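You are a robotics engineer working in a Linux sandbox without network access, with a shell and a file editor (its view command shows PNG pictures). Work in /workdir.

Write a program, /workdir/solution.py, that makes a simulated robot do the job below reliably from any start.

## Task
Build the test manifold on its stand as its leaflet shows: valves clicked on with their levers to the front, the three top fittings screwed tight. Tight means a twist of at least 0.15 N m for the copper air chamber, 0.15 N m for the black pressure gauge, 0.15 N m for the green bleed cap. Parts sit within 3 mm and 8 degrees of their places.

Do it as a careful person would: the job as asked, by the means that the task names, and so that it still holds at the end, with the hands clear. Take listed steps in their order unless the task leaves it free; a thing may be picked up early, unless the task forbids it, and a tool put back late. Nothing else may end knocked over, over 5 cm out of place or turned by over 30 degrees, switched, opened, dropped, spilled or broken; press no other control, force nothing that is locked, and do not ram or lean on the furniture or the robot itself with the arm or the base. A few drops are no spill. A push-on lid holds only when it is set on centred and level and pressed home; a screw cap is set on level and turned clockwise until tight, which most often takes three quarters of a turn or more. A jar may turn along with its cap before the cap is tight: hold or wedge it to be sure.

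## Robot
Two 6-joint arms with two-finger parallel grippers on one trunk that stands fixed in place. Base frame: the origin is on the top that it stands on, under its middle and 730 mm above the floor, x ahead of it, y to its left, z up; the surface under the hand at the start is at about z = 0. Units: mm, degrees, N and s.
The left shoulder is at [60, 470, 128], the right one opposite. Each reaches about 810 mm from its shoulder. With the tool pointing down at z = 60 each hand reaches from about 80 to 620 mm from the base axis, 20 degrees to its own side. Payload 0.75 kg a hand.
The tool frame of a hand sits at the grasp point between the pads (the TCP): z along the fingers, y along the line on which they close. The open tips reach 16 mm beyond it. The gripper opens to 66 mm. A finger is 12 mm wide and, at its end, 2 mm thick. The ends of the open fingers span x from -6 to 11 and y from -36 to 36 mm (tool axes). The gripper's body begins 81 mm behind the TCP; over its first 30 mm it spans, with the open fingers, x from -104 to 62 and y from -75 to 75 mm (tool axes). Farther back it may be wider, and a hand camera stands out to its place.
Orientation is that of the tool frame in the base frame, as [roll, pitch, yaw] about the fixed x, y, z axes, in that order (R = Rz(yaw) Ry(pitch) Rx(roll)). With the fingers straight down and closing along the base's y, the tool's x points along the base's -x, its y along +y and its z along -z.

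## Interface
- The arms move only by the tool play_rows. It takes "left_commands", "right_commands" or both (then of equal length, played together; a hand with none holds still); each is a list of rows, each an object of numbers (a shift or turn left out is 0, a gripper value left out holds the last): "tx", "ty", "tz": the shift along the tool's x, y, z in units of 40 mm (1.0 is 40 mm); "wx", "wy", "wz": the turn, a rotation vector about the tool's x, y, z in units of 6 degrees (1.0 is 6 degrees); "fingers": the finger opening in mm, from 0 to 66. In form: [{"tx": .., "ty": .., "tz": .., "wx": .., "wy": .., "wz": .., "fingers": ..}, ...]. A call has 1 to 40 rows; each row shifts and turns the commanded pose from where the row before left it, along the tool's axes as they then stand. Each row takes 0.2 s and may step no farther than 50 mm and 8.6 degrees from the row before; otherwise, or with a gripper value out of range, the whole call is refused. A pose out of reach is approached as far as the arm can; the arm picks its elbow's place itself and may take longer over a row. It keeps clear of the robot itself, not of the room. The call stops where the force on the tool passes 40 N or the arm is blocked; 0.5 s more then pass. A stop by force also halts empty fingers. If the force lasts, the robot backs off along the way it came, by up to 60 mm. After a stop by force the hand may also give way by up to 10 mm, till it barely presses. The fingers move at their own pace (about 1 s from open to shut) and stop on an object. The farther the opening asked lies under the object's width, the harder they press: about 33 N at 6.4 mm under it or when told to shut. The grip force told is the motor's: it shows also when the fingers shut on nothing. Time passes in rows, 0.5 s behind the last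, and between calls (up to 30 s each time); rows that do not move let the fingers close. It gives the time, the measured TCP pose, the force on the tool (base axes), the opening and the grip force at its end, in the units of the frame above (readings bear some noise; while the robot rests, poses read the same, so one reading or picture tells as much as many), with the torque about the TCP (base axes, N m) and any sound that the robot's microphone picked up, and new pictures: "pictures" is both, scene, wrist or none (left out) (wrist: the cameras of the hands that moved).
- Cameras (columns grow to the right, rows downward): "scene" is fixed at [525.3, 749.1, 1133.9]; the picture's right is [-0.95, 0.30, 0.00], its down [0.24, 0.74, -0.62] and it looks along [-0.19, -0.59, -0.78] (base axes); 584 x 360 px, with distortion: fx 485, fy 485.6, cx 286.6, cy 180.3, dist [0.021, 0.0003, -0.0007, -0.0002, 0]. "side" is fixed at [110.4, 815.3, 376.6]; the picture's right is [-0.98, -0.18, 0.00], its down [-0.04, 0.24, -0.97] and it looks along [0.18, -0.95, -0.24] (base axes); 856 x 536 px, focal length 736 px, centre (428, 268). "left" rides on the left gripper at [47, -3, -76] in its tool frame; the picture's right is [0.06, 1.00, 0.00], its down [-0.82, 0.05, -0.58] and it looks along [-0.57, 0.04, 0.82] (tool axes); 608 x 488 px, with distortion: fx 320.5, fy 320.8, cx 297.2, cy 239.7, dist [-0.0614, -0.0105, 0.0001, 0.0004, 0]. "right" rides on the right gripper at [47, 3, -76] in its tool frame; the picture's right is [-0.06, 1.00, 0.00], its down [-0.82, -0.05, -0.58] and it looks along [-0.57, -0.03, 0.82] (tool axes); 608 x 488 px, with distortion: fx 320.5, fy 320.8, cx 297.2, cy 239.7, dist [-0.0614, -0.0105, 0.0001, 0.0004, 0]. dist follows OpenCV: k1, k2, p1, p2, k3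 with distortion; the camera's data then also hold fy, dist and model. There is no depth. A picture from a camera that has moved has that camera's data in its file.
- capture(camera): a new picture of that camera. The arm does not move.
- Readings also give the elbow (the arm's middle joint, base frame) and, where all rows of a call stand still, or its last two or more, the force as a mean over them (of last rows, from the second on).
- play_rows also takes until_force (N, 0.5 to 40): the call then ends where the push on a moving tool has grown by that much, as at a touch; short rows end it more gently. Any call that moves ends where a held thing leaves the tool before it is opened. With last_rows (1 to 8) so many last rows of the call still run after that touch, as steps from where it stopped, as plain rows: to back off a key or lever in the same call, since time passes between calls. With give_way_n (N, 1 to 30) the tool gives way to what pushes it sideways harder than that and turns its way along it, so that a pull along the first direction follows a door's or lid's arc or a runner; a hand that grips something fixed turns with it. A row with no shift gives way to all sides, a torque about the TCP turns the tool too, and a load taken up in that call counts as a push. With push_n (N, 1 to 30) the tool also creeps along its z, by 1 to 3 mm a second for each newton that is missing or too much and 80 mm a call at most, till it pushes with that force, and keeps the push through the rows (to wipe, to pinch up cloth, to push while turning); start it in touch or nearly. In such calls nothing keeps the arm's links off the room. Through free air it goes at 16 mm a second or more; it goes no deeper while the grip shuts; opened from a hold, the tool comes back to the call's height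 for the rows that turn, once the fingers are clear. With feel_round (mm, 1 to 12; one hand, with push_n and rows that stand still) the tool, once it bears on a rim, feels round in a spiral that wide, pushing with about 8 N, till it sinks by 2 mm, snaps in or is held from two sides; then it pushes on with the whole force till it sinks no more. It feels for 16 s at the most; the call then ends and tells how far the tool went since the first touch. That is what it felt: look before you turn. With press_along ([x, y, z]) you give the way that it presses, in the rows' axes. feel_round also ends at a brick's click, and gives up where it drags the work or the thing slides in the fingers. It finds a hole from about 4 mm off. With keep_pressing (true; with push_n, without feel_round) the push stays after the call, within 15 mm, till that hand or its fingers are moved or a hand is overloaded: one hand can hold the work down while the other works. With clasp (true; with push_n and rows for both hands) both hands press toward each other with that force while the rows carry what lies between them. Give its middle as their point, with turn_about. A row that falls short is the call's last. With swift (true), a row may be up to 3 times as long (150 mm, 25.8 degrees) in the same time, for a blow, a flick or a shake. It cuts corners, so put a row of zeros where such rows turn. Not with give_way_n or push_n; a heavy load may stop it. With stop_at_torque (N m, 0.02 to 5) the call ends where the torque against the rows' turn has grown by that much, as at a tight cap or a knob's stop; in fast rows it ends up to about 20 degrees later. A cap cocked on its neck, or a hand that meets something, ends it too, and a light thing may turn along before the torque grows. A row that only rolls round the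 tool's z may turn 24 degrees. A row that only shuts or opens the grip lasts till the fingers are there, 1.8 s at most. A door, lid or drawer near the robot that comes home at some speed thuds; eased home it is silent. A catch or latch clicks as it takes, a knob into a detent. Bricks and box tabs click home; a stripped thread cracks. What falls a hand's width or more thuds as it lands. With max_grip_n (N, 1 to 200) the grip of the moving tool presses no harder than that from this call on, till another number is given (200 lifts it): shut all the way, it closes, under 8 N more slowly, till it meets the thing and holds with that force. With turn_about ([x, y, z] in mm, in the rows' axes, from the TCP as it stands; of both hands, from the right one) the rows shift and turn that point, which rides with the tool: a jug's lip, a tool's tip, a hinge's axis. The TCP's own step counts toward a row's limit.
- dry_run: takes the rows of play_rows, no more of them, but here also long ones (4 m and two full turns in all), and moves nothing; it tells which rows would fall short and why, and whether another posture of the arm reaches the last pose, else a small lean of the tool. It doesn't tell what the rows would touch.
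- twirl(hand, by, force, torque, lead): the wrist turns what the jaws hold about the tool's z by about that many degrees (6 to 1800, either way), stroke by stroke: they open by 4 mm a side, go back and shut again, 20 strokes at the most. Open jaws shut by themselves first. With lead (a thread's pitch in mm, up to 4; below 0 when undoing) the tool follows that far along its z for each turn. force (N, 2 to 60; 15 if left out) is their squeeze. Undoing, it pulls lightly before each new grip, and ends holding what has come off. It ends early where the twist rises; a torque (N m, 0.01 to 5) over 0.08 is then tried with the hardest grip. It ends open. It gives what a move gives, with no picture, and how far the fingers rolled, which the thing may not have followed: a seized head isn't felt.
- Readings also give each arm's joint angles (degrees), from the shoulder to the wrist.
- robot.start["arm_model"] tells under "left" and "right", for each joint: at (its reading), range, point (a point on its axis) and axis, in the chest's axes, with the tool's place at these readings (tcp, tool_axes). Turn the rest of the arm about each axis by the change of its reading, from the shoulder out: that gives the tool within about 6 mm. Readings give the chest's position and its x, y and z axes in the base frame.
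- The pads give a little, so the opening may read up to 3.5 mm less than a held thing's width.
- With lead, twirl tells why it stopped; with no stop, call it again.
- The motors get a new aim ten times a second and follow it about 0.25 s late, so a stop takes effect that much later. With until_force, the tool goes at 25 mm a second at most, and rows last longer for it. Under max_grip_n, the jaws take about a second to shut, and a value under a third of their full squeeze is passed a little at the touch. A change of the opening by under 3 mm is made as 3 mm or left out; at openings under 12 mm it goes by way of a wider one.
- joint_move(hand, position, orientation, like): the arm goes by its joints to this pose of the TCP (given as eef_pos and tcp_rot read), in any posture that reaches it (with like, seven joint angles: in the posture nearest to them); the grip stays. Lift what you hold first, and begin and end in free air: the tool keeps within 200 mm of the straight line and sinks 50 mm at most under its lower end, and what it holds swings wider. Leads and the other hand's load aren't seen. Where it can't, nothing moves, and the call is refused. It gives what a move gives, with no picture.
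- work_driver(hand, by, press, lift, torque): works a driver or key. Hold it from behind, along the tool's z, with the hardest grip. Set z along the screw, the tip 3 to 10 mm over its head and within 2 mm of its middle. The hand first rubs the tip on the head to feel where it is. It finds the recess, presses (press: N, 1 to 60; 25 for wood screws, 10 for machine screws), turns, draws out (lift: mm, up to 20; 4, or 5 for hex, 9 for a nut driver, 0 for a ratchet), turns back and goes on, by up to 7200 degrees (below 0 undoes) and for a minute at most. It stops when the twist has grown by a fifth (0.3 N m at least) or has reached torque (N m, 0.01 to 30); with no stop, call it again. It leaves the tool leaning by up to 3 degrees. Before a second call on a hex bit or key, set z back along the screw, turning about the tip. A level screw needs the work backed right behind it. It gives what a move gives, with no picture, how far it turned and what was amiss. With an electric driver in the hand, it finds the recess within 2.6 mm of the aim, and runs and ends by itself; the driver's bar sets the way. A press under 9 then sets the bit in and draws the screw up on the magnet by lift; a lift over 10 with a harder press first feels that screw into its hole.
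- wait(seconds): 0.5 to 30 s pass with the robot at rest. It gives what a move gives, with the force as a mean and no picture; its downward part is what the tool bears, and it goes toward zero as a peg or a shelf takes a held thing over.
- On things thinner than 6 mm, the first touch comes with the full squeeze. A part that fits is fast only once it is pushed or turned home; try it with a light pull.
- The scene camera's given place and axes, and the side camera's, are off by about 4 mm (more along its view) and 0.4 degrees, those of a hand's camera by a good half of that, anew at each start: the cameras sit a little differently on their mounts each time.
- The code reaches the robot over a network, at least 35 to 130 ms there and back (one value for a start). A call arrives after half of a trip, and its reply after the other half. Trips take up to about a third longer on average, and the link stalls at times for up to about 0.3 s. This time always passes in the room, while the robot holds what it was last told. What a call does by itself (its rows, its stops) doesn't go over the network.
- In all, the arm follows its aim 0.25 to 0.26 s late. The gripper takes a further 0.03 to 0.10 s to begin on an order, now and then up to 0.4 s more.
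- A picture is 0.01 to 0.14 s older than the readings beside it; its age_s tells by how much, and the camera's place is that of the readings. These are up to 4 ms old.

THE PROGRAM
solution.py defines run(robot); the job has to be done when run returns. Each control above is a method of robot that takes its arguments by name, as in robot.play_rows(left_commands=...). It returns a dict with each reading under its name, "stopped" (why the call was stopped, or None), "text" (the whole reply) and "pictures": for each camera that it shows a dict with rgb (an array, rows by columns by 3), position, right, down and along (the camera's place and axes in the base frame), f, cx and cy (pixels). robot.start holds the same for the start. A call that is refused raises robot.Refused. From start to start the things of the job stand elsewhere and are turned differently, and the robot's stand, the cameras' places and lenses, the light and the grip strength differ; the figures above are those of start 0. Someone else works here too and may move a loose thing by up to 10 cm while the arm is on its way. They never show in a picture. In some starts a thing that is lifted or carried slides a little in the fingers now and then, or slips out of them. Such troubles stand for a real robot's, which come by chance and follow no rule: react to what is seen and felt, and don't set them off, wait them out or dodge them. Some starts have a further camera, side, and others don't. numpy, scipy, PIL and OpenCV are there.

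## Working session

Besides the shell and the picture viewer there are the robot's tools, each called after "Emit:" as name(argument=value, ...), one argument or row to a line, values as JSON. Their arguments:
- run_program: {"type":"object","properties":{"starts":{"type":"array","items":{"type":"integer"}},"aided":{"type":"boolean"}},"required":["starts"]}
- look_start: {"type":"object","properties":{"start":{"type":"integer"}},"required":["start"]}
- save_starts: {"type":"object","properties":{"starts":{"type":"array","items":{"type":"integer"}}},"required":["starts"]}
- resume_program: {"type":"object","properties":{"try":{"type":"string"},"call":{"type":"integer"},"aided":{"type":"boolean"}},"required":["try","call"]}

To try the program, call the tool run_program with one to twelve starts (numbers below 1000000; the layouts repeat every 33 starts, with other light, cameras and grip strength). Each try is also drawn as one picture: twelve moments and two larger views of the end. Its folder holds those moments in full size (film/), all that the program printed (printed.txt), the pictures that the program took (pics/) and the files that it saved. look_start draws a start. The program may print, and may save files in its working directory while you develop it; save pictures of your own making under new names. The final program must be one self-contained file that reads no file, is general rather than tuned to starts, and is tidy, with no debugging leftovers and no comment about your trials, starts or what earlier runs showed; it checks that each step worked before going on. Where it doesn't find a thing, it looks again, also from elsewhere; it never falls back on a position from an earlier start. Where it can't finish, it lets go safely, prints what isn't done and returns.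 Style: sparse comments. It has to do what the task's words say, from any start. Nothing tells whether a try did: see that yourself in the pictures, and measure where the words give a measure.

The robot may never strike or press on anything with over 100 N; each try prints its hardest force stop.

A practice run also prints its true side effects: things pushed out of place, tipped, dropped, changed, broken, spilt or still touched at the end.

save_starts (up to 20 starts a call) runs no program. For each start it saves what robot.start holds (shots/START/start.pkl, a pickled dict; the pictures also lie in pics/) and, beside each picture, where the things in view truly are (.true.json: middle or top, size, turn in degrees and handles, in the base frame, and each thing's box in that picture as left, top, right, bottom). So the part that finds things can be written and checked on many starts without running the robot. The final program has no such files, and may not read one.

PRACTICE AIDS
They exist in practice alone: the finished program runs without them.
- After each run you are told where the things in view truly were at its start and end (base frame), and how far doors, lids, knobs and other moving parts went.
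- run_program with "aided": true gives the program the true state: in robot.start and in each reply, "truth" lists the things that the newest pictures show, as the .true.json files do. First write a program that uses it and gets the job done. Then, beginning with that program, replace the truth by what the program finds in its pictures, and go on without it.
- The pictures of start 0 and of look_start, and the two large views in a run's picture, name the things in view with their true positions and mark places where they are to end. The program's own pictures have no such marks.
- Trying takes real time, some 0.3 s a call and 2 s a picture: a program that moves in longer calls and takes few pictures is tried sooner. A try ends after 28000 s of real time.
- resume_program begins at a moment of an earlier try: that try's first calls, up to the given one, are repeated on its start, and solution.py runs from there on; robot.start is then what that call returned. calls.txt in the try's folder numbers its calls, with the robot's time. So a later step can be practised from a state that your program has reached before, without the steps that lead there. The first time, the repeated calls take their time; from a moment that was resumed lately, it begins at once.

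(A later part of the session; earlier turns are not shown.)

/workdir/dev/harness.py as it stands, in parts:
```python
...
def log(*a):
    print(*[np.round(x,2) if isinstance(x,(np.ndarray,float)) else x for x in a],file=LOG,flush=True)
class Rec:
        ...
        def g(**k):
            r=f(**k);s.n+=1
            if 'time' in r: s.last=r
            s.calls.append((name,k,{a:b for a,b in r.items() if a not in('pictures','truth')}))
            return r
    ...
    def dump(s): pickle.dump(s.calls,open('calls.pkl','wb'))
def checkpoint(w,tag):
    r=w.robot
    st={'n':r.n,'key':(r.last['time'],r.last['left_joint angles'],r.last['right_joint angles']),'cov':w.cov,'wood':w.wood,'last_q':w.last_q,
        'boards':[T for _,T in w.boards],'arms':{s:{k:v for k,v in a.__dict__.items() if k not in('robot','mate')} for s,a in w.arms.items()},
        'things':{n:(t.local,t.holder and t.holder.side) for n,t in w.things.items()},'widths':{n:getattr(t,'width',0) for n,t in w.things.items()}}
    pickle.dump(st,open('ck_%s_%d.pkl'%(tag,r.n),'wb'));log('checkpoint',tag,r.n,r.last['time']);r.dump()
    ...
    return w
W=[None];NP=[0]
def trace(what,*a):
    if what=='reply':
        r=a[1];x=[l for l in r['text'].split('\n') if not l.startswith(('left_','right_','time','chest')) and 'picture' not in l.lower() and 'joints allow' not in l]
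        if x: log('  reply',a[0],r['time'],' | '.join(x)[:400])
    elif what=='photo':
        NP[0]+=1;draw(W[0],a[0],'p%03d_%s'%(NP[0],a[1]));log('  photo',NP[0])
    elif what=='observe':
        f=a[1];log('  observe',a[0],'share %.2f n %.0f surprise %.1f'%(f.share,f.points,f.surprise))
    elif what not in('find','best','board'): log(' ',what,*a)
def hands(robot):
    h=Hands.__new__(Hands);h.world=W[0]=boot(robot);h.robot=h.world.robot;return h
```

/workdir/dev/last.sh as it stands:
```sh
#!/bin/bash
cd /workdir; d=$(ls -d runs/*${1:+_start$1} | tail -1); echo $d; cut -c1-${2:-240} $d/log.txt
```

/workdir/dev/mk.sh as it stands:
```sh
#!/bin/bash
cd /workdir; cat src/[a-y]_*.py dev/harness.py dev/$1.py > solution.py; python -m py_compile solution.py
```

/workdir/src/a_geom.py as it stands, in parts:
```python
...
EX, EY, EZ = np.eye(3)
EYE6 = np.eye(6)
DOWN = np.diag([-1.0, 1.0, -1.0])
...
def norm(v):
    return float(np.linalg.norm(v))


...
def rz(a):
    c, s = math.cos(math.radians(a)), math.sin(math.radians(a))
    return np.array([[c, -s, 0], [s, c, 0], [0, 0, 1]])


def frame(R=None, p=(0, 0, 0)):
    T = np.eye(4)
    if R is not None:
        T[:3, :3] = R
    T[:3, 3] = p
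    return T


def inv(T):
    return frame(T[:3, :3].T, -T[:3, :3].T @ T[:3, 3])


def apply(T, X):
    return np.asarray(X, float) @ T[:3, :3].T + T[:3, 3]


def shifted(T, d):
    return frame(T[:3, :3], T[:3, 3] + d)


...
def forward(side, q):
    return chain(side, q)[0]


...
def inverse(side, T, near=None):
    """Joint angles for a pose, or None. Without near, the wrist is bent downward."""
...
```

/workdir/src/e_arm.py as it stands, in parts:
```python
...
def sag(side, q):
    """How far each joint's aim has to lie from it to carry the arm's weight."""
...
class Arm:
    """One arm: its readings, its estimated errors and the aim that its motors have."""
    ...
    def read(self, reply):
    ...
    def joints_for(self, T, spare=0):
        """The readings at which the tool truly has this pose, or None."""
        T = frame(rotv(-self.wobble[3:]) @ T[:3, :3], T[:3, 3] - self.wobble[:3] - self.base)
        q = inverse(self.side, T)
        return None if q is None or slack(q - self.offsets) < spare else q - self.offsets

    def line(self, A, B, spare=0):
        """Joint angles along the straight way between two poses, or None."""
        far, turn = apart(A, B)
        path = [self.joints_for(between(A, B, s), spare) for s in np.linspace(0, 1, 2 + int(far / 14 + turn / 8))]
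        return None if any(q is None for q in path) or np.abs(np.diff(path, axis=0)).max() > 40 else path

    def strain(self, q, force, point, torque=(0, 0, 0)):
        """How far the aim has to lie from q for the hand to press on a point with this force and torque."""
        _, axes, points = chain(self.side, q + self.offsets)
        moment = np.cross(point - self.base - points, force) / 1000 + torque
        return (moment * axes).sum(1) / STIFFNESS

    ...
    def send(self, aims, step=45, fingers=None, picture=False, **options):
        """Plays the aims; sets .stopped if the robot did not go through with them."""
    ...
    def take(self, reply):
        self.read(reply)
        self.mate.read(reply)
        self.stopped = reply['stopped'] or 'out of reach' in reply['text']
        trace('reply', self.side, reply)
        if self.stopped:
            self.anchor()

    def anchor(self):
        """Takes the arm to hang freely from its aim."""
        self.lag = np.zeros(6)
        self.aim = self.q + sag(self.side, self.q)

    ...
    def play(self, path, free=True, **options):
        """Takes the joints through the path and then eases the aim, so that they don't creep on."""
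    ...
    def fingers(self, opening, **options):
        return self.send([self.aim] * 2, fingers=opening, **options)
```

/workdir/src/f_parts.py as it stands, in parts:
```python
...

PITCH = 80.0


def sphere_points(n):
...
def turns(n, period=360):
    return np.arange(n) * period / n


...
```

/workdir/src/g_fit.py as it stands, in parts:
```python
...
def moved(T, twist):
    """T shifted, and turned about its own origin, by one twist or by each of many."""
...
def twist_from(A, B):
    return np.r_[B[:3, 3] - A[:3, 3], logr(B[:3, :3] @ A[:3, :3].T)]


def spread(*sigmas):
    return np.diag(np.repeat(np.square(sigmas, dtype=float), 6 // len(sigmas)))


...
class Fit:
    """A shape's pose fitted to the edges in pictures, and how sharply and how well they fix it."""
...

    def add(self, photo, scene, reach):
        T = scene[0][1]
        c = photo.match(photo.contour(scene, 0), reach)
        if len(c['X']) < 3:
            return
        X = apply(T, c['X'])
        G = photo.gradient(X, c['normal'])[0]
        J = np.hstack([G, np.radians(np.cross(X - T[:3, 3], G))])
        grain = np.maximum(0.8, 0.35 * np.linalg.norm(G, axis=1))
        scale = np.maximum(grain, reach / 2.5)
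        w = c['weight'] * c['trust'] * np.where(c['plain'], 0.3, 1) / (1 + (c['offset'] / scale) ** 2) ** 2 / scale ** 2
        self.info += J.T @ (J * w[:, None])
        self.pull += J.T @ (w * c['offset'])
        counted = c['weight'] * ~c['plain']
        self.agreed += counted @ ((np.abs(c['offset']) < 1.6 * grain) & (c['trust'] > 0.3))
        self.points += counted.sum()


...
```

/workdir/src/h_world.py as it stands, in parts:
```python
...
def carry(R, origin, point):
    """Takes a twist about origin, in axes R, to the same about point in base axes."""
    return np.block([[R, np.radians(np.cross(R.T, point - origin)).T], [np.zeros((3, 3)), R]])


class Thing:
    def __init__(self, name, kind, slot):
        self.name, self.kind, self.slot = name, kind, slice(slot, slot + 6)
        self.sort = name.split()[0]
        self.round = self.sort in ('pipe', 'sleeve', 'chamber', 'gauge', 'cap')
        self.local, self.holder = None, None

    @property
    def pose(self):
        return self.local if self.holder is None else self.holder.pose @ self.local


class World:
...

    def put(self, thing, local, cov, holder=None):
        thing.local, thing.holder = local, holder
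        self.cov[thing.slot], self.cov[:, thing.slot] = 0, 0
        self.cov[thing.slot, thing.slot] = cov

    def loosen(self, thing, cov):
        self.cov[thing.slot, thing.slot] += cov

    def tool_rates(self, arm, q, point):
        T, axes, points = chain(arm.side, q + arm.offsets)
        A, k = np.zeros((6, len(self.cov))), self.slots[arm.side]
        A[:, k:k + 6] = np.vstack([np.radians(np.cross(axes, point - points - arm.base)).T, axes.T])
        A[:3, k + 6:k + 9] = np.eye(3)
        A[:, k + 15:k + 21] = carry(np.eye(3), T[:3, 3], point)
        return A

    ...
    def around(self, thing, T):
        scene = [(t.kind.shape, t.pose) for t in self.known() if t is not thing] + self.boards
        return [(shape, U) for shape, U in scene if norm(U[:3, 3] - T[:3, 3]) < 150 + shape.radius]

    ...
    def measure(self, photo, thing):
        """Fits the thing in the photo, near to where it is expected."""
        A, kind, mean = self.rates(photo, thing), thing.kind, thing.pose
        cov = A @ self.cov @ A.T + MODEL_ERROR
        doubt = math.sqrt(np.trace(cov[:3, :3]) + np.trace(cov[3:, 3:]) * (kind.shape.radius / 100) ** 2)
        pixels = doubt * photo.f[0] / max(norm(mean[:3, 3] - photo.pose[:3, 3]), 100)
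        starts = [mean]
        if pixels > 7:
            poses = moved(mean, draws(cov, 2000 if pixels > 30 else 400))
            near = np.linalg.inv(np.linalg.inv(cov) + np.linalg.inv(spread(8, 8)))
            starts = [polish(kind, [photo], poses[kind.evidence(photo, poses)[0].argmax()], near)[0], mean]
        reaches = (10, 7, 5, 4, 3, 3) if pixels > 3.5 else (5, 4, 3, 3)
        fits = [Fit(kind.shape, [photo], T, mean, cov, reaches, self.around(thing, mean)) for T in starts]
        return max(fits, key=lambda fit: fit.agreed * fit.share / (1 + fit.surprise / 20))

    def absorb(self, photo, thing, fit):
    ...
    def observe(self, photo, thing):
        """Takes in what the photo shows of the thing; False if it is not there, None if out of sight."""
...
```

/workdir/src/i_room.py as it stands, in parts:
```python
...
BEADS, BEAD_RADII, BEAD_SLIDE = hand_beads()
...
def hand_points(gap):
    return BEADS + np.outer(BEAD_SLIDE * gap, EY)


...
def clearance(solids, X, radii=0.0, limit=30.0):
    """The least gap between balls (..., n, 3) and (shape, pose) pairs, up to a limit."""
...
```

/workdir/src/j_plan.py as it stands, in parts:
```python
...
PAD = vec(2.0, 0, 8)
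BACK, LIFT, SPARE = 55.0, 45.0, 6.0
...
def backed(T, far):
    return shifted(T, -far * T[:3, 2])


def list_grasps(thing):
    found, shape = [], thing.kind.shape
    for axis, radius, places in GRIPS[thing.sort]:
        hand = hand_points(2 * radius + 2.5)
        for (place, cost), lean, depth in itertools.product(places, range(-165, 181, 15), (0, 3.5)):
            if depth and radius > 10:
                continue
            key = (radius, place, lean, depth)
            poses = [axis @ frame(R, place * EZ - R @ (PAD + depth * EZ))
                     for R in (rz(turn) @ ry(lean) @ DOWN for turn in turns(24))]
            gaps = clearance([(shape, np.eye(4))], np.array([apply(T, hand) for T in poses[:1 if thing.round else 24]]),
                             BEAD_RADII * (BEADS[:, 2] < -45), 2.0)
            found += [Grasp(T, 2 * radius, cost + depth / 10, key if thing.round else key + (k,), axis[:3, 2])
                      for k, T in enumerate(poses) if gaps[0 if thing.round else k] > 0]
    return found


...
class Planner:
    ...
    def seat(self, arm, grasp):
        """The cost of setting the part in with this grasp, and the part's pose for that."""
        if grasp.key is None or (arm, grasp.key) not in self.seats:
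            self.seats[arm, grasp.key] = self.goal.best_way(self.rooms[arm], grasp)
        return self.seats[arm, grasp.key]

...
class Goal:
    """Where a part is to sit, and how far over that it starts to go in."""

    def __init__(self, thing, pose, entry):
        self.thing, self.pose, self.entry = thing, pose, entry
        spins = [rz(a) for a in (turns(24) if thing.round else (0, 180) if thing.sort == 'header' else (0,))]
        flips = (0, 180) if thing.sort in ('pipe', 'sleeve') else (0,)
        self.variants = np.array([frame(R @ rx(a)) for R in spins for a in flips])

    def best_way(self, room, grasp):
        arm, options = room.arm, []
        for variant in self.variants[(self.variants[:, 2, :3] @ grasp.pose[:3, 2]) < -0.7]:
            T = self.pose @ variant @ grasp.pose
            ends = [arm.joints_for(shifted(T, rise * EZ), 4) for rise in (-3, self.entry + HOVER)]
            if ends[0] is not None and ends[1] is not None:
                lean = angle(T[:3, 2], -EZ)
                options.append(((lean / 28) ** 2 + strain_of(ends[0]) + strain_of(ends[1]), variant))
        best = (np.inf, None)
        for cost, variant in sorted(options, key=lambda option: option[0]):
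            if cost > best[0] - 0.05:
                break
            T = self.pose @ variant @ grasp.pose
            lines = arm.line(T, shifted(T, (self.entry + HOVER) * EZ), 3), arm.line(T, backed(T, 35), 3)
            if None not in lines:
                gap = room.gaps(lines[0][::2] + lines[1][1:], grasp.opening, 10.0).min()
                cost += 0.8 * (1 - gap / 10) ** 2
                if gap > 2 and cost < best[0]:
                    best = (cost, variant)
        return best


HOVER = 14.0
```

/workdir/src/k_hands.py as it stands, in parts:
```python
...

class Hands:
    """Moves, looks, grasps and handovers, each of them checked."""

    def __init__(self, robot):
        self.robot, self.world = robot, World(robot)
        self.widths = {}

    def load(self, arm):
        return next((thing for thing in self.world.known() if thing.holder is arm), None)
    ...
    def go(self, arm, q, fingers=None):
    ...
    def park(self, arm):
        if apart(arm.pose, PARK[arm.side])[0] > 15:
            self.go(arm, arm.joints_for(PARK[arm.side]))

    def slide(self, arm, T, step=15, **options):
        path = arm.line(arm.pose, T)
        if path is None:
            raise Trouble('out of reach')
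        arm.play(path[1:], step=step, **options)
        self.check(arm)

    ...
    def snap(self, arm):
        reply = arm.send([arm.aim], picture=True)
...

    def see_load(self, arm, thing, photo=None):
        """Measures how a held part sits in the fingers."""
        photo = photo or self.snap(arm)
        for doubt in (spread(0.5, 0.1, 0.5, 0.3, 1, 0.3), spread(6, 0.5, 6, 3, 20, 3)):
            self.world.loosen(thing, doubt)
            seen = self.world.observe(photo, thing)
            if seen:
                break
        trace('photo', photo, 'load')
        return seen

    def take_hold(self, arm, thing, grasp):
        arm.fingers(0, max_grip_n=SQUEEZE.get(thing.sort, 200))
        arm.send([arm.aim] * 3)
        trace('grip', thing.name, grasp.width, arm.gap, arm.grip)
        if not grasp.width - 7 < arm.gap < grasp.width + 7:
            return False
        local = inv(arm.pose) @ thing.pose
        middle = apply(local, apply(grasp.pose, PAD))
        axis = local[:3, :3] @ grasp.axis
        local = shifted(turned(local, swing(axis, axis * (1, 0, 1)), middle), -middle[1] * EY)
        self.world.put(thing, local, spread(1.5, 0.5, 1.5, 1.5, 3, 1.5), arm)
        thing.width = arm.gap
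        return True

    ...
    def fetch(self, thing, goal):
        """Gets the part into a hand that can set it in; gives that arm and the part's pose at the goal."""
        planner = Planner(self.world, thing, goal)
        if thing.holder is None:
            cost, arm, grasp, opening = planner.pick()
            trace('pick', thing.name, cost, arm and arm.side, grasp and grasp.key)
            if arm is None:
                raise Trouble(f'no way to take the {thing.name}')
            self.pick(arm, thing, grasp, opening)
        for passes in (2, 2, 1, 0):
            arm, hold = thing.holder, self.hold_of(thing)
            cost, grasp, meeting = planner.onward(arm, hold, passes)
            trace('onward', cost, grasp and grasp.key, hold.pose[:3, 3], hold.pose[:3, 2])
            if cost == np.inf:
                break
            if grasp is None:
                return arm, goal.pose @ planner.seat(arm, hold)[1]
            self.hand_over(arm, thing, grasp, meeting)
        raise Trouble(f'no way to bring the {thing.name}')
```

View /workdir/v/m.png

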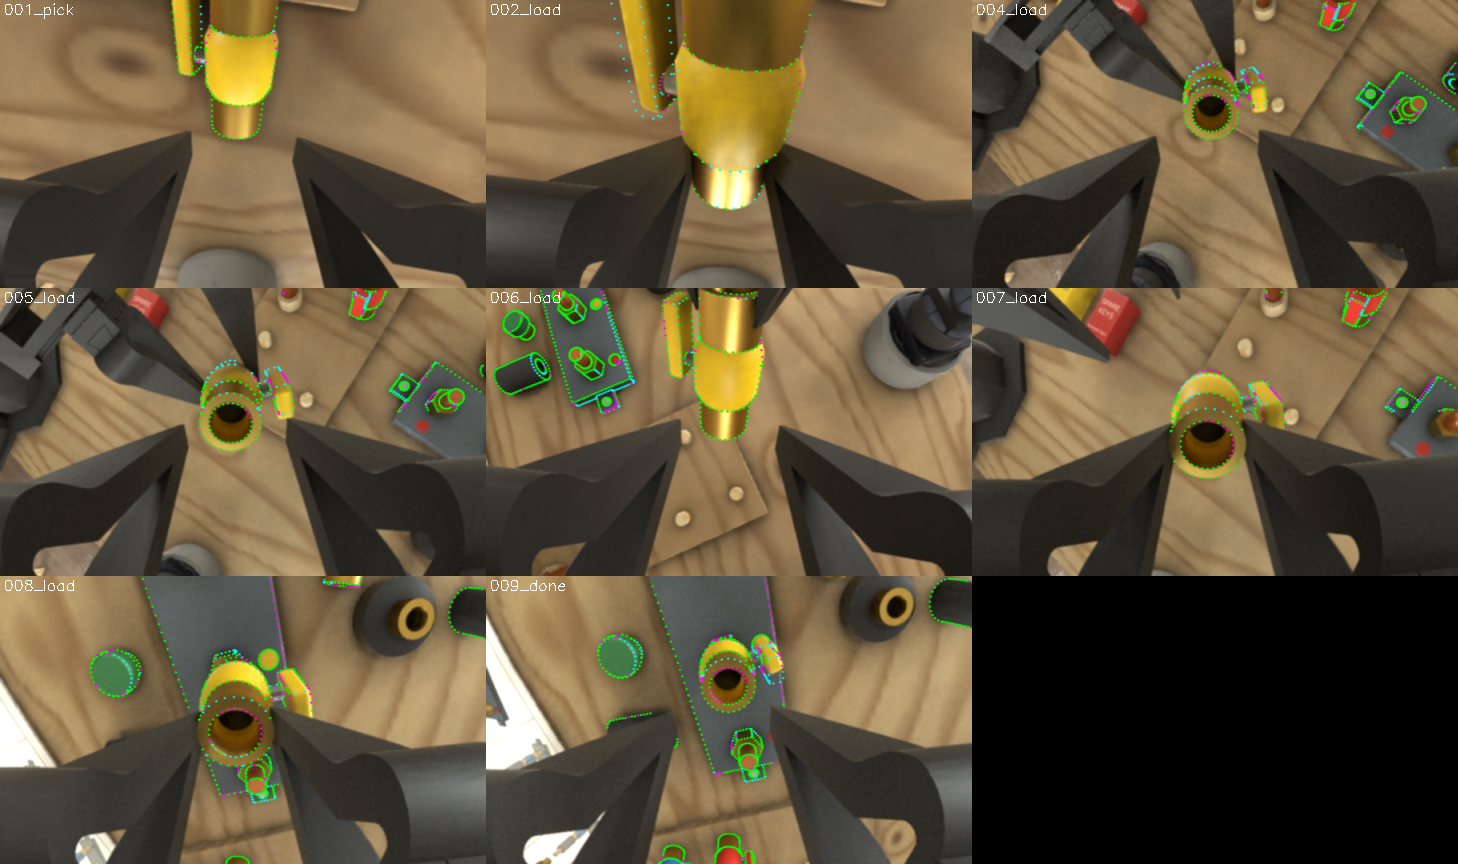

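```bash
cd /workdir; cat > dev/exp_feel.py <<'E'
def run(robot):
    h=hands(robot);w=h.world;rb=w.robot
    t=w.things['yellow'];a=t.holder
    st=lambda:(inv(w.stand.pose)@t.pose)
    at=lambda x,y,z:w.stand.pose@frame(rz(180),(x,y,z))@inv(t.local)
    try:
        a.play(a.line(a.pose,at(0,0,92))[1:],step=8)
        for k in range(3):
            q=a.q;a.send([a.aim]*5);log('noop',a.q-q)
        for k in range(2):
            q=a.q;a.take(rb.wait(seconds=5));log('wait',a.q-q)
        for k in range(3):
            q=a.q;a.send([a.aim]*25);log('noop25',a.q-q)
        for j in (0,1,2):
          for d in (0.1,0.2,-0.2):
            q=a.q;a0=a.aim;a.send([a0+d*EYE6[j]]*10+[a0]);log('nudge',j,d,a.q-q)
        for dx,dy in ((3,0),(0,3),(-2.5,-2.5)):
            a.anchor();a.play(a.line(a.pose,at(dx,dy,87))[1:],step=8);a.play([a.joints_for(at(dx,dy,86))]);log('start',st()[:3,3])
            d=forward(a.side,a.aim)[:3,:3].T@-EZ
            r=rb.play_rows(right_commands=[{}]*5,pictures='none',push_n=8,feel_round=5,press_along=list(map(float,d)));a.take(r)
            log('felt',r['time'],st()[:3,3],st()[:3,2],a.force)
            q=a.q;a.send([a.aim]*5);log('noop',a.q-q,a.force)
            a.anchor();a.play(a.line(a.pose,shifted(a.pose,20*EZ))[1:],step=5);a.play(a.line(a.pose,at(0,0,96))[1:],step=8)
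            h.see_load(a,t);log('local',t.local[:3,3],t.local[:3,2])
    finally: w.robot.dump()
E
dev/mk.sh exp_feel
```

```text
(no output)
```

Emit:
resume_program(
  try="012_start4",
  call=57,
)

```text
start 4: the program ran to its end; ended at 256 s after 39 calls; force stops 0; side effects: manifold yellow valve is still touched; picture: runs/013_start4/film.png
truly, at the start (base frame, mm): copper pipe middle [487.0, 110.0, 62.0], turned -86.0 degrees; copper pipe middle [431.0, 105.0, 62.0], turned -86.0 degrees; copper pipe middle [376.0, 101.0, 62.0], turned -86.0 degrees; foam pipe sleeve middle [176.0, -192.0, 27.0], turned -20.0 degrees; foam pipe sleeve middle [450.0, -142.0, 16.0], turned -94.0 degrees; brass header middle [408.0, -454.0, 44.0], turned -178.0 degrees; red shut-off valve middle [402.0, 21.0, 47.0], turned -86.0 degrees; yellow shut-off valve middle [207.0, 29.0, 19.0], turned 137.0 degrees; blue shut-off valve middle [477.0, 27.0, 47.0], turned -86.0 degrees; copper air chamber middle [265.0, -261.0, 14.0], turned -19.0 degrees; black pressure gauge middle [242.0, -198.0, 19.0], turned -123.0 degrees; green bleed cap middle [439.0, -210.0, 14.0], turned 101.0 degrees; pipe peg board middle [376.0, 61.0, 15.0], turned -86.0 degrees; fittings peg board middle [348.0, -445.0, 11.0], turned -82.0 degrees; blue touch-up pot middle [355.0, 275.0, 24.0], turned -90.0 degrees; owners label middle [470.0, 285.0, 75.0], turned -90.0 degrees
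truly, at the end (base frame, mm): copper pipe middle [487.0, 110.0, 62.0], turned -86.0 degrees; copper pipe middle [431.0, 105.0, 62.0], turned -86.0 degrees; copper pipe middle [376.0, 101.0, 62.0], turned -86.0 degrees; foam pipe sleeve middle [176.0, -192.0, 27.0], turned -20.0 degrees; foam pipe sleeve middle [450.0, -142.0, 16.0], turned -94.0 degrees; brass header middle [408.0, -454.0, 44.0], turned -178.0 degrees; red shut-off valve middle [402.0, 21.0, 47.0], turned -86.0 degrees; yellow shut-off valve middle [351.0, -186.0, 97.0], turned -81.0 degrees; blue shut-off valve middle [477.0, 26.0, 47.0], turned -86.0 degrees; copper air chamber middle [265.0, -261.0, 14.0], turned -19.0 degrees; black pressure gauge middle [242.0, -198.0, 19.0], turned -123.0 degrees; green bleed cap middle [439.0, -210.0, 14.0], turned 101.0 degrees; yellow knob box middle [260.0, 365.0, 18.0], turned -87.0 degrees; red key box middle [260.0, 275.0, 15.0], turned -87.0 degrees; green touch-up pot middle [355.0, 365.0, 24.0], turned -90.0 degrees; pipe peg board middle [376.0, 61.0, 15.0], turned -86.0 degrees
```

```bash
/workdir/dev/last.sh "" 420
```

```text
runs/013_start4
restored (np.float64(0.0), '/workdir/runs/012_start4/ck_hover_57.pkl')
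noop [ 0.    0.02 -0.06 -0.    0.05  0.  ]
noop [ 0.    0.02 -0.06 -0.    0.05  0.  ]
noop [-0.04 -0.09  0.07 -0.02 -0.12 -0.04]
wait [ 0.    0.03 -0.14 -0.    0.11  0.01]
wait [ 0.04 -0.07  0.02 -0.02 -0.09  0.04]
noop25 [-0.03 -0.04 -0.02  0.06 -0.02 -0.05]
noop25 [ 0.01  0.   -0.04 -0.    0.04  0.01]
noop25 [ 0.01 -0.   -0.06 -0.    0.06  0.01]
nudge 0 0.1 [ 0.06 -0.05  0.04 -0.08 -0.06  0.08]
nudge 0 0.2 [-0.01 -0.03  0.04  0.06 -0.09 -0.03]
nudge 0 -0.2 [-0.01  0.01 -0.02  0.    0.01 -0.01]
nudge 1 0.1 [ 0.01  0.04 -0.05 -0.    0.02  0.01]
nudge 1 0.2 [-0.01 -0.05  0.07  0.05 -0.24 -0.03]
nudge 1 -0.2 [ 0.03  0.02 -0.02 -0.02 -0.13 -0.07]
nudge 2 0.1 [ 0.01  0.01  0.17 -0.01  0.31  0.01]
nudge 2 0.2 [ 0.01 -0.01  0.02  0.   -0.01  0.01]
nudge 2 -0.2 [ 0.   -0.04  0.02 -0.   -0.62 -0.01]
start [ 3.24  0.89 84.95]
  reply right 203.0 the right tool went since the first touch: [-4.2, 9.2, -8.3] | stopped in row 5 (right hand): it sank and bears again, or is held from two sides; the commanded pose is now the measured one
felt 203.0 [ 0.62 11.97 76.62] [-0.01 -0.    1.  ] [0.   0.17 8.88]
noop [0. 0. 0. 0. 0. 0.] [ 0.19  0.4  -0.14]
  observe yellow share 0.24 n 90 surprise 1.1
  observe yellow share 0.90 n 110 surprise 1.4
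  photo 1
local [ 7.92  0.24 35.35] [-0.16  0.01 -0.99]
start [-0.3   2.43 87.13]
  reply right 219.2 the right tool went since the first touch: [-3.7, -5.2, -14.6] | stopped in row 5 (right hand): it sank and bears again, or is held from two sides; the commanded pose is now the measured one
felt 219.2 [-1.08 -0.18 70.37] [-0.03 -0.03  1.  ] [1.24 1.37 6.14]
noop [ 0.   -0.01 -0.01 -0.    0.02  0.  ] [0.44 0.36 2.72]
  observe yellow share 0.93 n 104 surprise 2.3
  photo 2
local [ 7.22  0.11 35.5 ] [-0.13  0.01 -0.99]
start [-2.59 -2.15 87.35]
  reply right 248.0 the right tool went since the first touch: [0.6, 2.6, -4.9]
felt 248.0 [-0.49  1.51 67.  ] [-0.01  0.01  1.  ] [1.14 0.09 8.43]
noop [0. 0. 0. 0. 0. 0.] [-0.05 -3.54  8.1 ]
  observe yellow share 0.70 n 104 surprise 2.6
  photo 3
local [ 6.35  0.06 35.76] [-0.1   0.01 -0.99]
```

```bash
cd /workdir; cat > dev/exp_ik.py <<'E'
def run(robot):
    rb=Rec(robot);a=Arm(rb,'right');a.mate=Arm(rb,'left')
    p=[340.,-190.,150.]
    r=rb.joint_move(hand='right',position=p,orientation=[180,0,180],like=list(robot.start['right_joint angles']));a.read(r)
    a0=a.aim=inverse('right',frame(DOWN,p));a.take(rb.wait(seconds=20));qe=a.q;log('rest',a.q-a0,sag('right',a0))
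    for n in (0,2,10):
        for j,d in ((2,0.25),(2,-0.25),(1,0.25),(1,-0.25),(4,0.5),(4,-0.5)):
            a.send([a0+d*EYE6[j]]*(1+n));q1=a.q;a.send([a0]*(1+n));log(n,j,d,q1-qe,a.q-qe)
    T0=forward('right',a0)
    for n,m in ((2,3),(2,12),(10,3)):
        for k in range(4):
            up=[inverse('right',shifted(T0,s*EZ)) for s in np.linspace(0,15,n+1)]
            a.send(up[1:]+[up[-1]]*3+up[::-1][1:]+[a0]*m);log('updown',n,m,a.q-qe,twist_from(forward('right',qe),forward('right',a.q)))
    rb.dump()
E
dev/mk.sh exp_ik
```

```text
(no output)
```

Emit:
run_program(
  starts=[4],
)

```text
start 4: the program ran to its end; ended at 131 s after 50 calls; force stops 0; side effects: none; picture: runs/014_start4/film.png
truly, at the start (base frame, mm): copper pipe middle [487.0, 110.0, 62.0], turned -86.0 degrees; copper pipe middle [431.0, 105.0, 62.0], turned -86.0 degrees; copper pipe middle [376.0, 101.0, 62.0], turned -86.0 degrees; foam pipe sleeve middle [176.0, -192.0, 27.0], turned -20.0 degrees; foam pipe sleeve middle [450.0, -142.0, 16.0], turned -94.0 degrees; brass header middle [408.0, -454.0, 44.0], turned -178.0 degrees; red shut-off valve middle [402.0, 21.0, 47.0], turned -86.0 degrees; yellow shut-off valve middle [207.0, 29.0, 19.0], turned 137.0 degrees; blue shut-off valve middle [477.0, 27.0, 47.0], turned -86.0 degrees; copper air chamber middle [265.0, -261.0, 14.0], turned -19.0 degrees; black pressure gauge middle [242.0, -198.0, 19.0], turned -123.0 degrees; green bleed cap middle [439.0, -210.0, 14.0], turned 101.0 degrees; pipe peg board middle [376.0, 61.0, 15.0], turned -86.0 degrees; fittings peg board middle [348.0, -445.0, 11.0], turned -82.0 degrees; blue touch-up pot middle [355.0, 275.0, 24.0], turned -90.0 degrees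; owners label middle [470.0, 285.0, 75.0], turned -90.0 degrees
truly, at the end (base frame, mm): copper pipe middle [487.0, 110.0, 62.0], turned -86.0 degrees; copper pipe middle [431.0, 105.0, 62.0], turned -86.0 degrees; copper pipe middle [376.0, 101.0, 62.0], turned -86.0 degrees; foam pipe sleeve middle [176.0, -192.0, 27.0], turned -20.0 degrees; foam pipe sleeve middle [450.0, -142.0, 16.0], turned -94.0 degrees; brass header middle [408.0, -454.0, 44.0], turned -178.0 degrees; red shut-off valve middle [402.0, 21.0, 47.0], turned -86.0 degrees; yellow shut-off valve middle [207.0, 29.0, 19.0], turned 137.0 degrees; blue shut-off valve middle [477.0, 27.0, 47.0], turned -86.0 degrees; copper air chamber middle [265.0, -261.0, 14.0], turned -19.0 degrees; black pressure gauge middle [242.0, -198.0, 19.0], turned -123.0 degrees; green bleed cap middle [439.0, -210.0, 14.0], turned 101.0 degrees; pipe peg board middle [376.0, 61.0, 15.0], turned -86.0 degrees; fittings peg board middle [348.0, -445.0, 11.0], turned -82.0 degrees; leaflet middle [642.0, -182.0, 133.0], turned -90.0 degrees; blue touch-up pot middle [355.0, 275.0, 24.0], turned -90.0 degrees
```

```bash
/workdir/dev/last.sh "" 420
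```

```text
runs/014_start4
rest [-0.21  0.59  0.44  0.07 -0.11 -0.23] [ 0.   -0.85 -0.45 -0.05 -0.01  0.  ]
0 2 0.25 [-0.   -0.01  0.02 -0.    0.14 -0.  ] [ 0.02  0.    0.02 -0.    0.26  0.02]
0 2 -0.25 [ 0.02  0.03 -0.03 -0.    0.29  0.02] [ 0.02  0.    0.01  0.   -0.02  0.02]
0 1 0.25 [ 0.07  0.04 -0.03 -0.07  0.06 -0.02] [ 0.03  0.01  0.03 -0.    0.1  -0.07]
0 1 -0.25 [ 0.04  0.    0.01 -0.   -0.02 -0.06] [ 0.04  0.01  0.03 -0.   -0.04 -0.06]
0 4 0.5 [ 0.04  0.02  0.01 -0.    0.39 -0.06] [ 0.05 -0.02  0.12 -0.   -0.1  -0.05]
0 4 -0.5 [ 0.05  0.01  0.04  0.   -0.47 -0.05] [ 0.04  0.03 -0.01 -0.   -0.03 -0.06]
2 2 0.25 [ 0.04  0.04  0.07 -0.    0.04 -0.06] [ 0.03  0.03  0.1  -0.    0.01 -0.07]
2 2 -0.25 [ 0.04  0.09 -0.01 -0.    0.06 -0.06] [ 0.04  0.07  0.03 -0.    0.05 -0.06]
2 1 0.25 [ 0.04  0.06  0.06 -0.   -0.12 -0.06] [ 0.05  0.07  0.06 -0.   -0.13 -0.05]
2 1 -0.25 [ 0.04  0.07  0.06 -0.    0.01 -0.06] [ 0.05  0.09  0.05 -0.   -0.   -0.05]
2 4 0.5 [ 0.06  0.03  0.14 -0.    0.25 -0.04] [ 0.06 -0.02  0.23 -0.   -0.06 -0.04]
2 4 -0.5 [ 0.06  0.03  0.15 -0.   -0.05 -0.04] [ 0.07 -0.02  0.21 -0.    0.09 -0.03]
10 2 0.25 [ 0.09  0.06  0.13 -0.    0.09 -0.01] [ 0.15  0.07  0.11 -0.    0.25  0.05]
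10 2 -0.25 [ 0.14  0.07  0.05 -0.    0.31  0.04] [ 0.1   0.1  -0.03 -0.    0.22  0.  ]
10 1 0.25 [ 0.1   0.11 -0.01 -0.    0.18  0.  ] [ 0.1   0.09  0.05 -0.    0.14  0.  ]
10 1 -0.25 [ 0.1   0.06  0.25 -0.   -0.17  0.  ] [ 0.1   0.1   0.2  -0.   -0.02  0.  ]
10 4 0.5 [ 0.09  0.09  0.18 -0.    0.71 -0.02] [ 0.12  0.09  0.21 -0.   -0.16  0.02]
10 4 -0.5 [ 0.13  0.15  0.11  0.   -0.12  0.03] [ 0.14  0.11  0.12 -0.    0.05  0.04]
updown 2 3 [ 0.15  0.1  -0.33  0.    0.23  0.05] [-0.2  1.3  1.   0.  -0.   0.1]
updown 2 3 [ 0.18  0.13 -0.46  0.    0.18  0.09] [ 0.2  2.   1.4  0.1 -0.1  0.1]
updown 2 3 [ 0.18  0.13 -0.29  0.    0.16  0.08] [-0.3  1.5  0.6  0.  -0.   0.1]
updown 2 3 [ 0.2   0.04 -0.7   0.    0.38  0.11] [ 0.4  2.4  3.3  0.2 -0.2  0.1]
updown 2 12 [ 0.18  0.05 -0.47  0.    0.27  0.09] [ 0.   1.8  2.   0.1 -0.1  0.1]
updown 2 12 [ 0.2   0.04 -0.11  0.    0.07  0.1 ] [-0.8  1.2  0.3  0.  -0.   0.1]
updown 2 12 [ 0.21  0.05 -0.13  0.    0.08  0.11] [-0.8  1.3  0.3  0.  -0.   0.1]
updown 2 12 [ 0.18  0.02 -0.39  0.    0.36  0.08] [-0.5  1.3  1.8 -0.   0.   0.1]
updown 10 3 [ 0.2   0.03 -0.49  0.    0.18  0.11] [ 0.2  2.2  2.3  0.2 -0.2  0.1]
updown 10 3 [ 0.17 -0.06 -0.31  0.    0.23  0.07] [-0.4  1.3  2.   0.1 -0.1  0.1]
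updown 10 3 [ 0.17 -0.04 -0.24  0.    0.14  0.07] [-0.4  1.3  1.5  0.1 -0.1  0.1]
updown 10 3 [ 0.16 -0.01 -0.42  0.    0.29  0.06] [-0.1  1.5  2.2  0.1 -0.1  0.1]
```

```bash
cd /workdir; python - <<'E'
p='src/h_world.py';s=open(p).read()
s=s.replace('''    def put(self, thing, local, cov, holder=None):
        thing.local, thing.holder = local, holder
        self.cov[thing.slot], self.cov[:, thing.slot] = 0, 0
        self.cov[thing.slot, thing.slot] = cov
''','''    def put(self, thing, local, cov, holder=None, ties=None):
        """Gives a thing a new place; ties tell how that place moves with the other unknowns."""
        thing.local, thing.holder = local, holder
        ties = np.zeros((6, len(self.cov))) if ties is None else ties
        shared = ties @ self.cov
        self.cov[thing.slot], self.cov[:, thing.slot] = shared, shared.T
        self.cov[thing.slot, thing.slot] = shared @ ties.T + cov

    def put_on_stand(self, thing, pose, cov):
        ties = np.zeros((6, len(self.cov)))
        ties[:, self.stand.slot] = carry(np.eye(3), self.stand.pose[:3, 3], pose[:3, 3])
        self.put(thing, pose, cov, ties=ties)

    def put_down(self, thing, cov):
        self.put(thing, thing.pose, cov, ties=self.tool_rates(thing.holder, thing.holder.q, thing.pose[:3, 3]))
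''')
s=s.replace('''        reaches = (10, 7, 5, 4, 3, 3) if pixels > 3.5 else (5, 4, 3, 3)
        fits = [Fit(kind.shape, [photo], T, mean, cov, reaches, self.around(thing, mean)) for T in starts]
        return max(fits, key=lambda fit: fit.agreed * fit.share / (1 + fit.surprise / 20))
''','''        reaches, others = (10, 7, 5, 4, 3, 3) if pixels > 3.5 else (5, 4, 3, 3), self.around(thing, mean)
        best = max((Fit(kind.shape, [photo], T, mean, cov, reaches, others) for T in starts), key=Fit.worth)
        axis = best.pose[:3, 2]
        steps = int(min(4, math.sqrt(axis @ cov[3:, 3:] @ axis) / 2.4)) * (thing.sort in VALVES)
        spun = [moved(best.pose, np.r_[0, 0, 0, 6 * k * axis]) for k in range(-steps, steps + 1) if k]
        return max([best] + [Fit(kind.shape, [photo], T, mean, cov, (7, 5, 4, 3), others) for T in spun], key=Fit.worth)
''')
open(p,'w').write(s)
p='src/g_fit.py';s=open(p).read()
s=s.replace('''    def add(self, photo, scene, reach):''','''    def worth(self):
        return self.agreed * self.share / (1 + self.surprise / 40)

    def add(self, photo, scene, reach):''')
open(p,'w').write(s)
p='src/f_parts.py';s=open(p).read()
s=s.replace("PITCH = 80.0\n","PITCH = 80.0\nVALVES = 'red', 'yellow', 'blue'\n")
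open(p,'w').write(s)
p='src/j_plan.py';s=open(p).read()
s=s.replace('''        hand = hand_points(2 * radius + 2.5)
''','''        hand = np.vstack([hand_points(2 * radius + 2.5), hand_points(2 * radius + 2 * SPARE)])
        radii = np.r_[BEAD_RADII * (BEADS[:, 2] < -45), BEAD_RADII + 2.5]
''').replace('''            gaps = clearance([(shape, np.eye(4))], np.array([apply(T, hand) for T in poses[:1 if thing.round else 24]]),
                             BEAD_RADII * (BEADS[:, 2] < -45), 2.0)
''','''            X = np.array([apply(T, hand) for T in poses[:1 if thing.round else 24]])
            gaps = clearance([(shape, np.eye(4))], X, radii, 2.0)
''')
open(p,'w').write(s)
p='src/k_hands.py';s=open(p).read()
s=s.replace('''        for doubt in (spread(0.5, 0.1, 0.5, 0.3, 1, 0.3), spread(6, 0.5, 6, 3, 20, 3)):
            self.world.loosen(thing, doubt)
''','''        for doubt in (slight, 6):
            self.world.loosen(thing, play_in_fingers(thing.local, doubt))
''').replace("def see_load(self, arm, thing, photo=None):","def see_load(self, arm, thing, photo=None, slight=0.6):")
s=s.replace("self.world.put(thing, local, spread(1.5, 0.5, 1.5, 1.5, 3, 1.5), arm)","self.world.put(thing, local, play_in_fingers(local, 1.6) + spread(0.4, 1), arm)")
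s=s.replace('''class Hands:''','''def play_in_fingers(local, amount):
    """How a held part may have slid, swung and rolled."""
    A = carry(np.eye(3), PAD, local[:3, 3])
    roll = np.r_[0, 0, 0, 3 * local[:3, 2]]
    return (A @ spread(1, 0.1, 1, 0.4, 2.5, 0.4) @ A.T + np.outer(roll, roll)) * amount ** 2


class Hands:''')
open(p,'w').write(s)
E
cat > src/l_build.py <<'E'

# ---------------------------------------------------------------- building

PECKS = [(0, 0)] * 2 + [tuple(r * rz(a)[:2, 0]) for r, n in ((1.4, 5), (2.8, 8)) for a in turns(n)]


class Seating:
    """A held part on its way down the line to its seat."""

    def __init__(self, hands, arm, thing, goal, variant):
        self.hands, self.world, self.arm, self.thing, self.goal, self.variant = hands, hands.world, arm, thing, goal, variant
        self.shift, self.trim = np.zeros(3), np.zeros(6)

    def part_at(self, rise):
        return shifted(self.goal.pose @ self.variant, self.shift + rise * EZ)

    def tool_at(self, rise):
        return self.part_at(rise) @ inv(self.thing.local)

    @property
    def rise(self):
        return self.thing.pose[2, 3] - self.goal.pose[2, 3]

    def miss(self):
        """How far the part's lower end lies beside its line."""
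        foot = self.variant[:3, :3].T @ (0, 0, -self.goal.foot)
        return (apply(self.thing.pose, foot) - apply(self.part_at(0), foot))[:2]

    def look(self):
        photo = self.hands.snap(self.arm)
        for thing in [self.world.stand] + self.goal.base:
            self.world.observe(photo, thing)
        return self.hands.see_load(self.arm, self.thing, photo, 1.0)

    def peck(self):
        """Lines the part up just over its seat and lowers it lightly; True if it has gone in."""
        hands, arm, entry = self.hands, self.arm, self.goal.entry
        for k in range(5):
            if k and norm(self.miss()) < 0.7 and abs(self.rise - entry - 2.5) < 1.5:
                break
            hands.slide(arm, self.tool_at(entry + 2.5), 6)
        above = self.miss()
        for depth in (4, 7):
            hands.slide(arm, self.tool_at(entry - depth), 3, free=False)
            trace('peck', self.shift[:2], above, self.miss(), self.rise - entry, arm.force)
            if self.rise < entry - 2.8:
                return True
        hands.slide(arm, self.tool_at(entry + 3), 5)
        return False

    def enter(self):
        for k, offset in enumerate(PECKS):
            self.shift = np.r_[offset, 0]
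            if k % 4 == 0:
                self.hands.slide(self.arm, self.tool_at(self.goal.entry + HOVER * (1 if k == 0 else 0.5)), 8)
                self.look()
            if self.peck():
                return True
        return False

    def push(self, force, rows=3):
        """Presses straight down from where the part now is, and keeps the hand over the seat."""
        arm = self.arm
        q = arm.joints_for(self.tool_at(self.rise - 1.5))
        aim = q + sag(arm.side, q) + arm.strain(q, -force * EZ, self.part_at(self.rise)[:3, 3]) + self.trim
        reply = arm.send([aim] * rows, step=6)
        self.trim += np.clip(0.5 * (arm.joints_for(self.tool_at(self.rise)) - arm.q), -0.4, 0.4)
        trace('push', force, self.rise, self.miss(), self.thing.pose[:2, 2], arm.force)
        return reply

    def ease(self):
        self.arm.send([self.arm.q + sag(self.arm.side, self.arm.q)] * 3, step=8)
        self.arm.anchor()
E
python - <<'E'
p='/workdir/src/j_plan.py';s=open(p).read()
s=s.replace('''    def __init__(self, thing, pose, entry):
        self.thing, self.pose, self.entry = thing, pose, entry
''','''    def __init__(self, thing, stand, place, entry, base=()):
        self.thing, self.stand, self.place, self.entry, self.base = thing, stand, place, entry, list(base)
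        self.foot = -thing.kind.shape.cloud[:, 2].min()
''').replace('''    def best_way(self, room, grasp):''','''    @property
    def pose(self):
        return self.stand.pose @ self.place

    def best_way(self, room, grasp):''')
open(p,'w').write(s)
p='/workdir/src/k_hands.py';s=open(p).read()
s=s.replace("return arm, goal.pose @ planner.seat(arm, hold)[1]","return arm, planner.seat(arm, hold)[1]")
open(p,'w').write(s)
p='/workdir/dev/harness.py';s=open(p).read()
s=s.replace("    elif what not in('find','best','board'): log(' ',what,*a)","    elif what not in('find','best','board','settle'): log(' ',what,*a)")
s=s.replace("""        f=a[1];log('  observe',a[0],'share %.2f n %.0f surprise %.1f'%(f.share,f.points,f.surprise))""","""        f=a[1];OB.append('%s %.2f/%.0f/%.1f'%(a[0],f.share,f.points,f.surprise))""")
s=s.replace("log('  photo',NP[0])","log('  photo',NP[0],a[1],*OB[-6:]);OB.clear()").replace("W=[None];NP=[0]","W=[None];NP=[0];OB=[]")
open(p,'w').write(s)
E
cat > dev/exp_seat.py <<'E'
def run(robot):
    h=hands(robot);w=h.world;T=w.things
    steps=[('red',80,65,18.8,[]),('yellow',0,65,18.8,[]),('blue',-80,65,18.8,[]),('pipe 1',80,130,20,['red'])]
    try:
      for n,y,z,en,base in steps:
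        t=T[n];g=Goal(t,w.stand,frame(rz(180),(0,y,z)),en,[T[b] for b in base])
        if t.holder is None and norm(t.pose[:3,3]-g.pose[:3,3])<8: continue
        log('=====',n)
        a,v=h.fetch(t,g);h.park(a.mate);S=Seating(h,a,t,g,v)
        h.go(a,a.joints_for(S.tool_at(g.entry+HOVER+10)))
        checkpoint(w,'hover')
        if not S.enter(): break
        for F in (6,10,15,20,25,30,35,40,45):
            r=S.push(F)
            if 'snap' in r['text'] or a.stopped: break
        S.push(F);S.ease();log('eased',S.rise,S.miss());h.see_load(a,t,slight=2);log('seen',S.rise,S.miss(),t.local[:3,3],t.local[:3,2])
        a.fingers(t.width+14);w.put_down(t,spread(1.5,3));h.slide(a,backed(a.pose,50),10)
        ph=h.snap(a);w.observe(ph,w.stand);w.observe(ph,t);trace('photo',ph,'done');M=inv(w.stand.pose)@t.pose;log('final',M[:3,3],M[:3,2],M[:3,0])
        checkpoint(w,n[:3])
    finally: w.robot.dump()
E
dev/mk.sh exp_seat
```

```text
(no output)
```

Emit:
resume_program(
  try="010_start4",
  call=20,
)

```text
start 4: the program ran to its end; ended at 308 s after 141 calls; force stops 2, the hardest at 48 N; side effects: none; picture: runs/015_start4/film.png
truly, at the start (base frame, mm): copper pipe middle [487.0, 110.0, 62.0], turned -86.0 degrees; copper pipe middle [431.0, 105.0, 62.0], turned -86.0 degrees; copper pipe middle [376.0, 101.0, 62.0], turned -86.0 degrees; foam pipe sleeve middle [176.0, -192.0, 27.0], turned -20.0 degrees; foam pipe sleeve middle [450.0, -142.0, 16.0], turned -94.0 degrees; brass header middle [408.0, -454.0, 44.0], turned -178.0 degrees; red shut-off valve middle [402.0, 21.0, 47.0], turned -86.0 degrees; yellow shut-off valve middle [207.0, 29.0, 19.0], turned 137.0 degrees; blue shut-off valve middle [477.0, 27.0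, 47.0], turned -86.0 degrees; copper air chamber middle [265.0, -261.0, 14.0], turned -19.0 degrees; black pressure gauge middle [242.0, -198.0, 19.0], turned -123.0 degrees; green bleed cap middle [439.0, -210.0, 14.0], turned 101.0 degrees; pipe peg board middle [376.0, 61.0, 15.0], turned -86.0 degrees; fittings peg board middle [348.0, -445.0, 11.0], turned -82.0 degrees; blue touch-up pot middle [355.0, 275.0, 24.0], turned -90.0 degrees; owners label middle [470.0, 285.0, 75.0], turned -90.0 degrees
truly, at the end (base frame, mm): copper pipe middle [487.0, 109.0, 62.0], turned -86.0 degrees; copper pipe middle [431.0, 105.0, 62.0], turned -86.0 degrees; copper pipe middle [361.0, -109.0, 130.0], turned -79.0 degrees; foam pipe sleeve middle [176.0, -192.0, 27.0], turned -20.0 degrees; foam pipe sleeve middle [450.0, -142.0, 16.0], turned -94.0 degrees; brass header middle [408.0, -454.0, 44.0], turned -178.0 degrees; red shut-off valve middle [354.0, -110.0, 65.0], turned -91.0 degrees; yellow shut-off valve middle [354.0, -190.0, 65.0], turned -90.0 degrees; blue shut-off valve middle [353.0, -270.0, 65.0], turned -88.0 degrees; copper air chamber middle [265.0, -261.0, 14.0], turned -19.0 degrees; black pressure gauge middle [242.0, -198.0, 19.0], turned -123.0 degrees; green bleed cap middle [439.0, -210.0, 14.0], turned 101.0 degrees; pipe peg board middle [376.0, 61.0, 15.0], turned -86.0 degrees; yellow knob box middle [260.0, 365.0, 18.0], turned -87.0 degrees; red key box middle [260.0, 275.0, 15.0], turned -87.0 degrees; green touch-up pot middle [355.0, 365.0, 24.0], turned -90.0 degrees
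```

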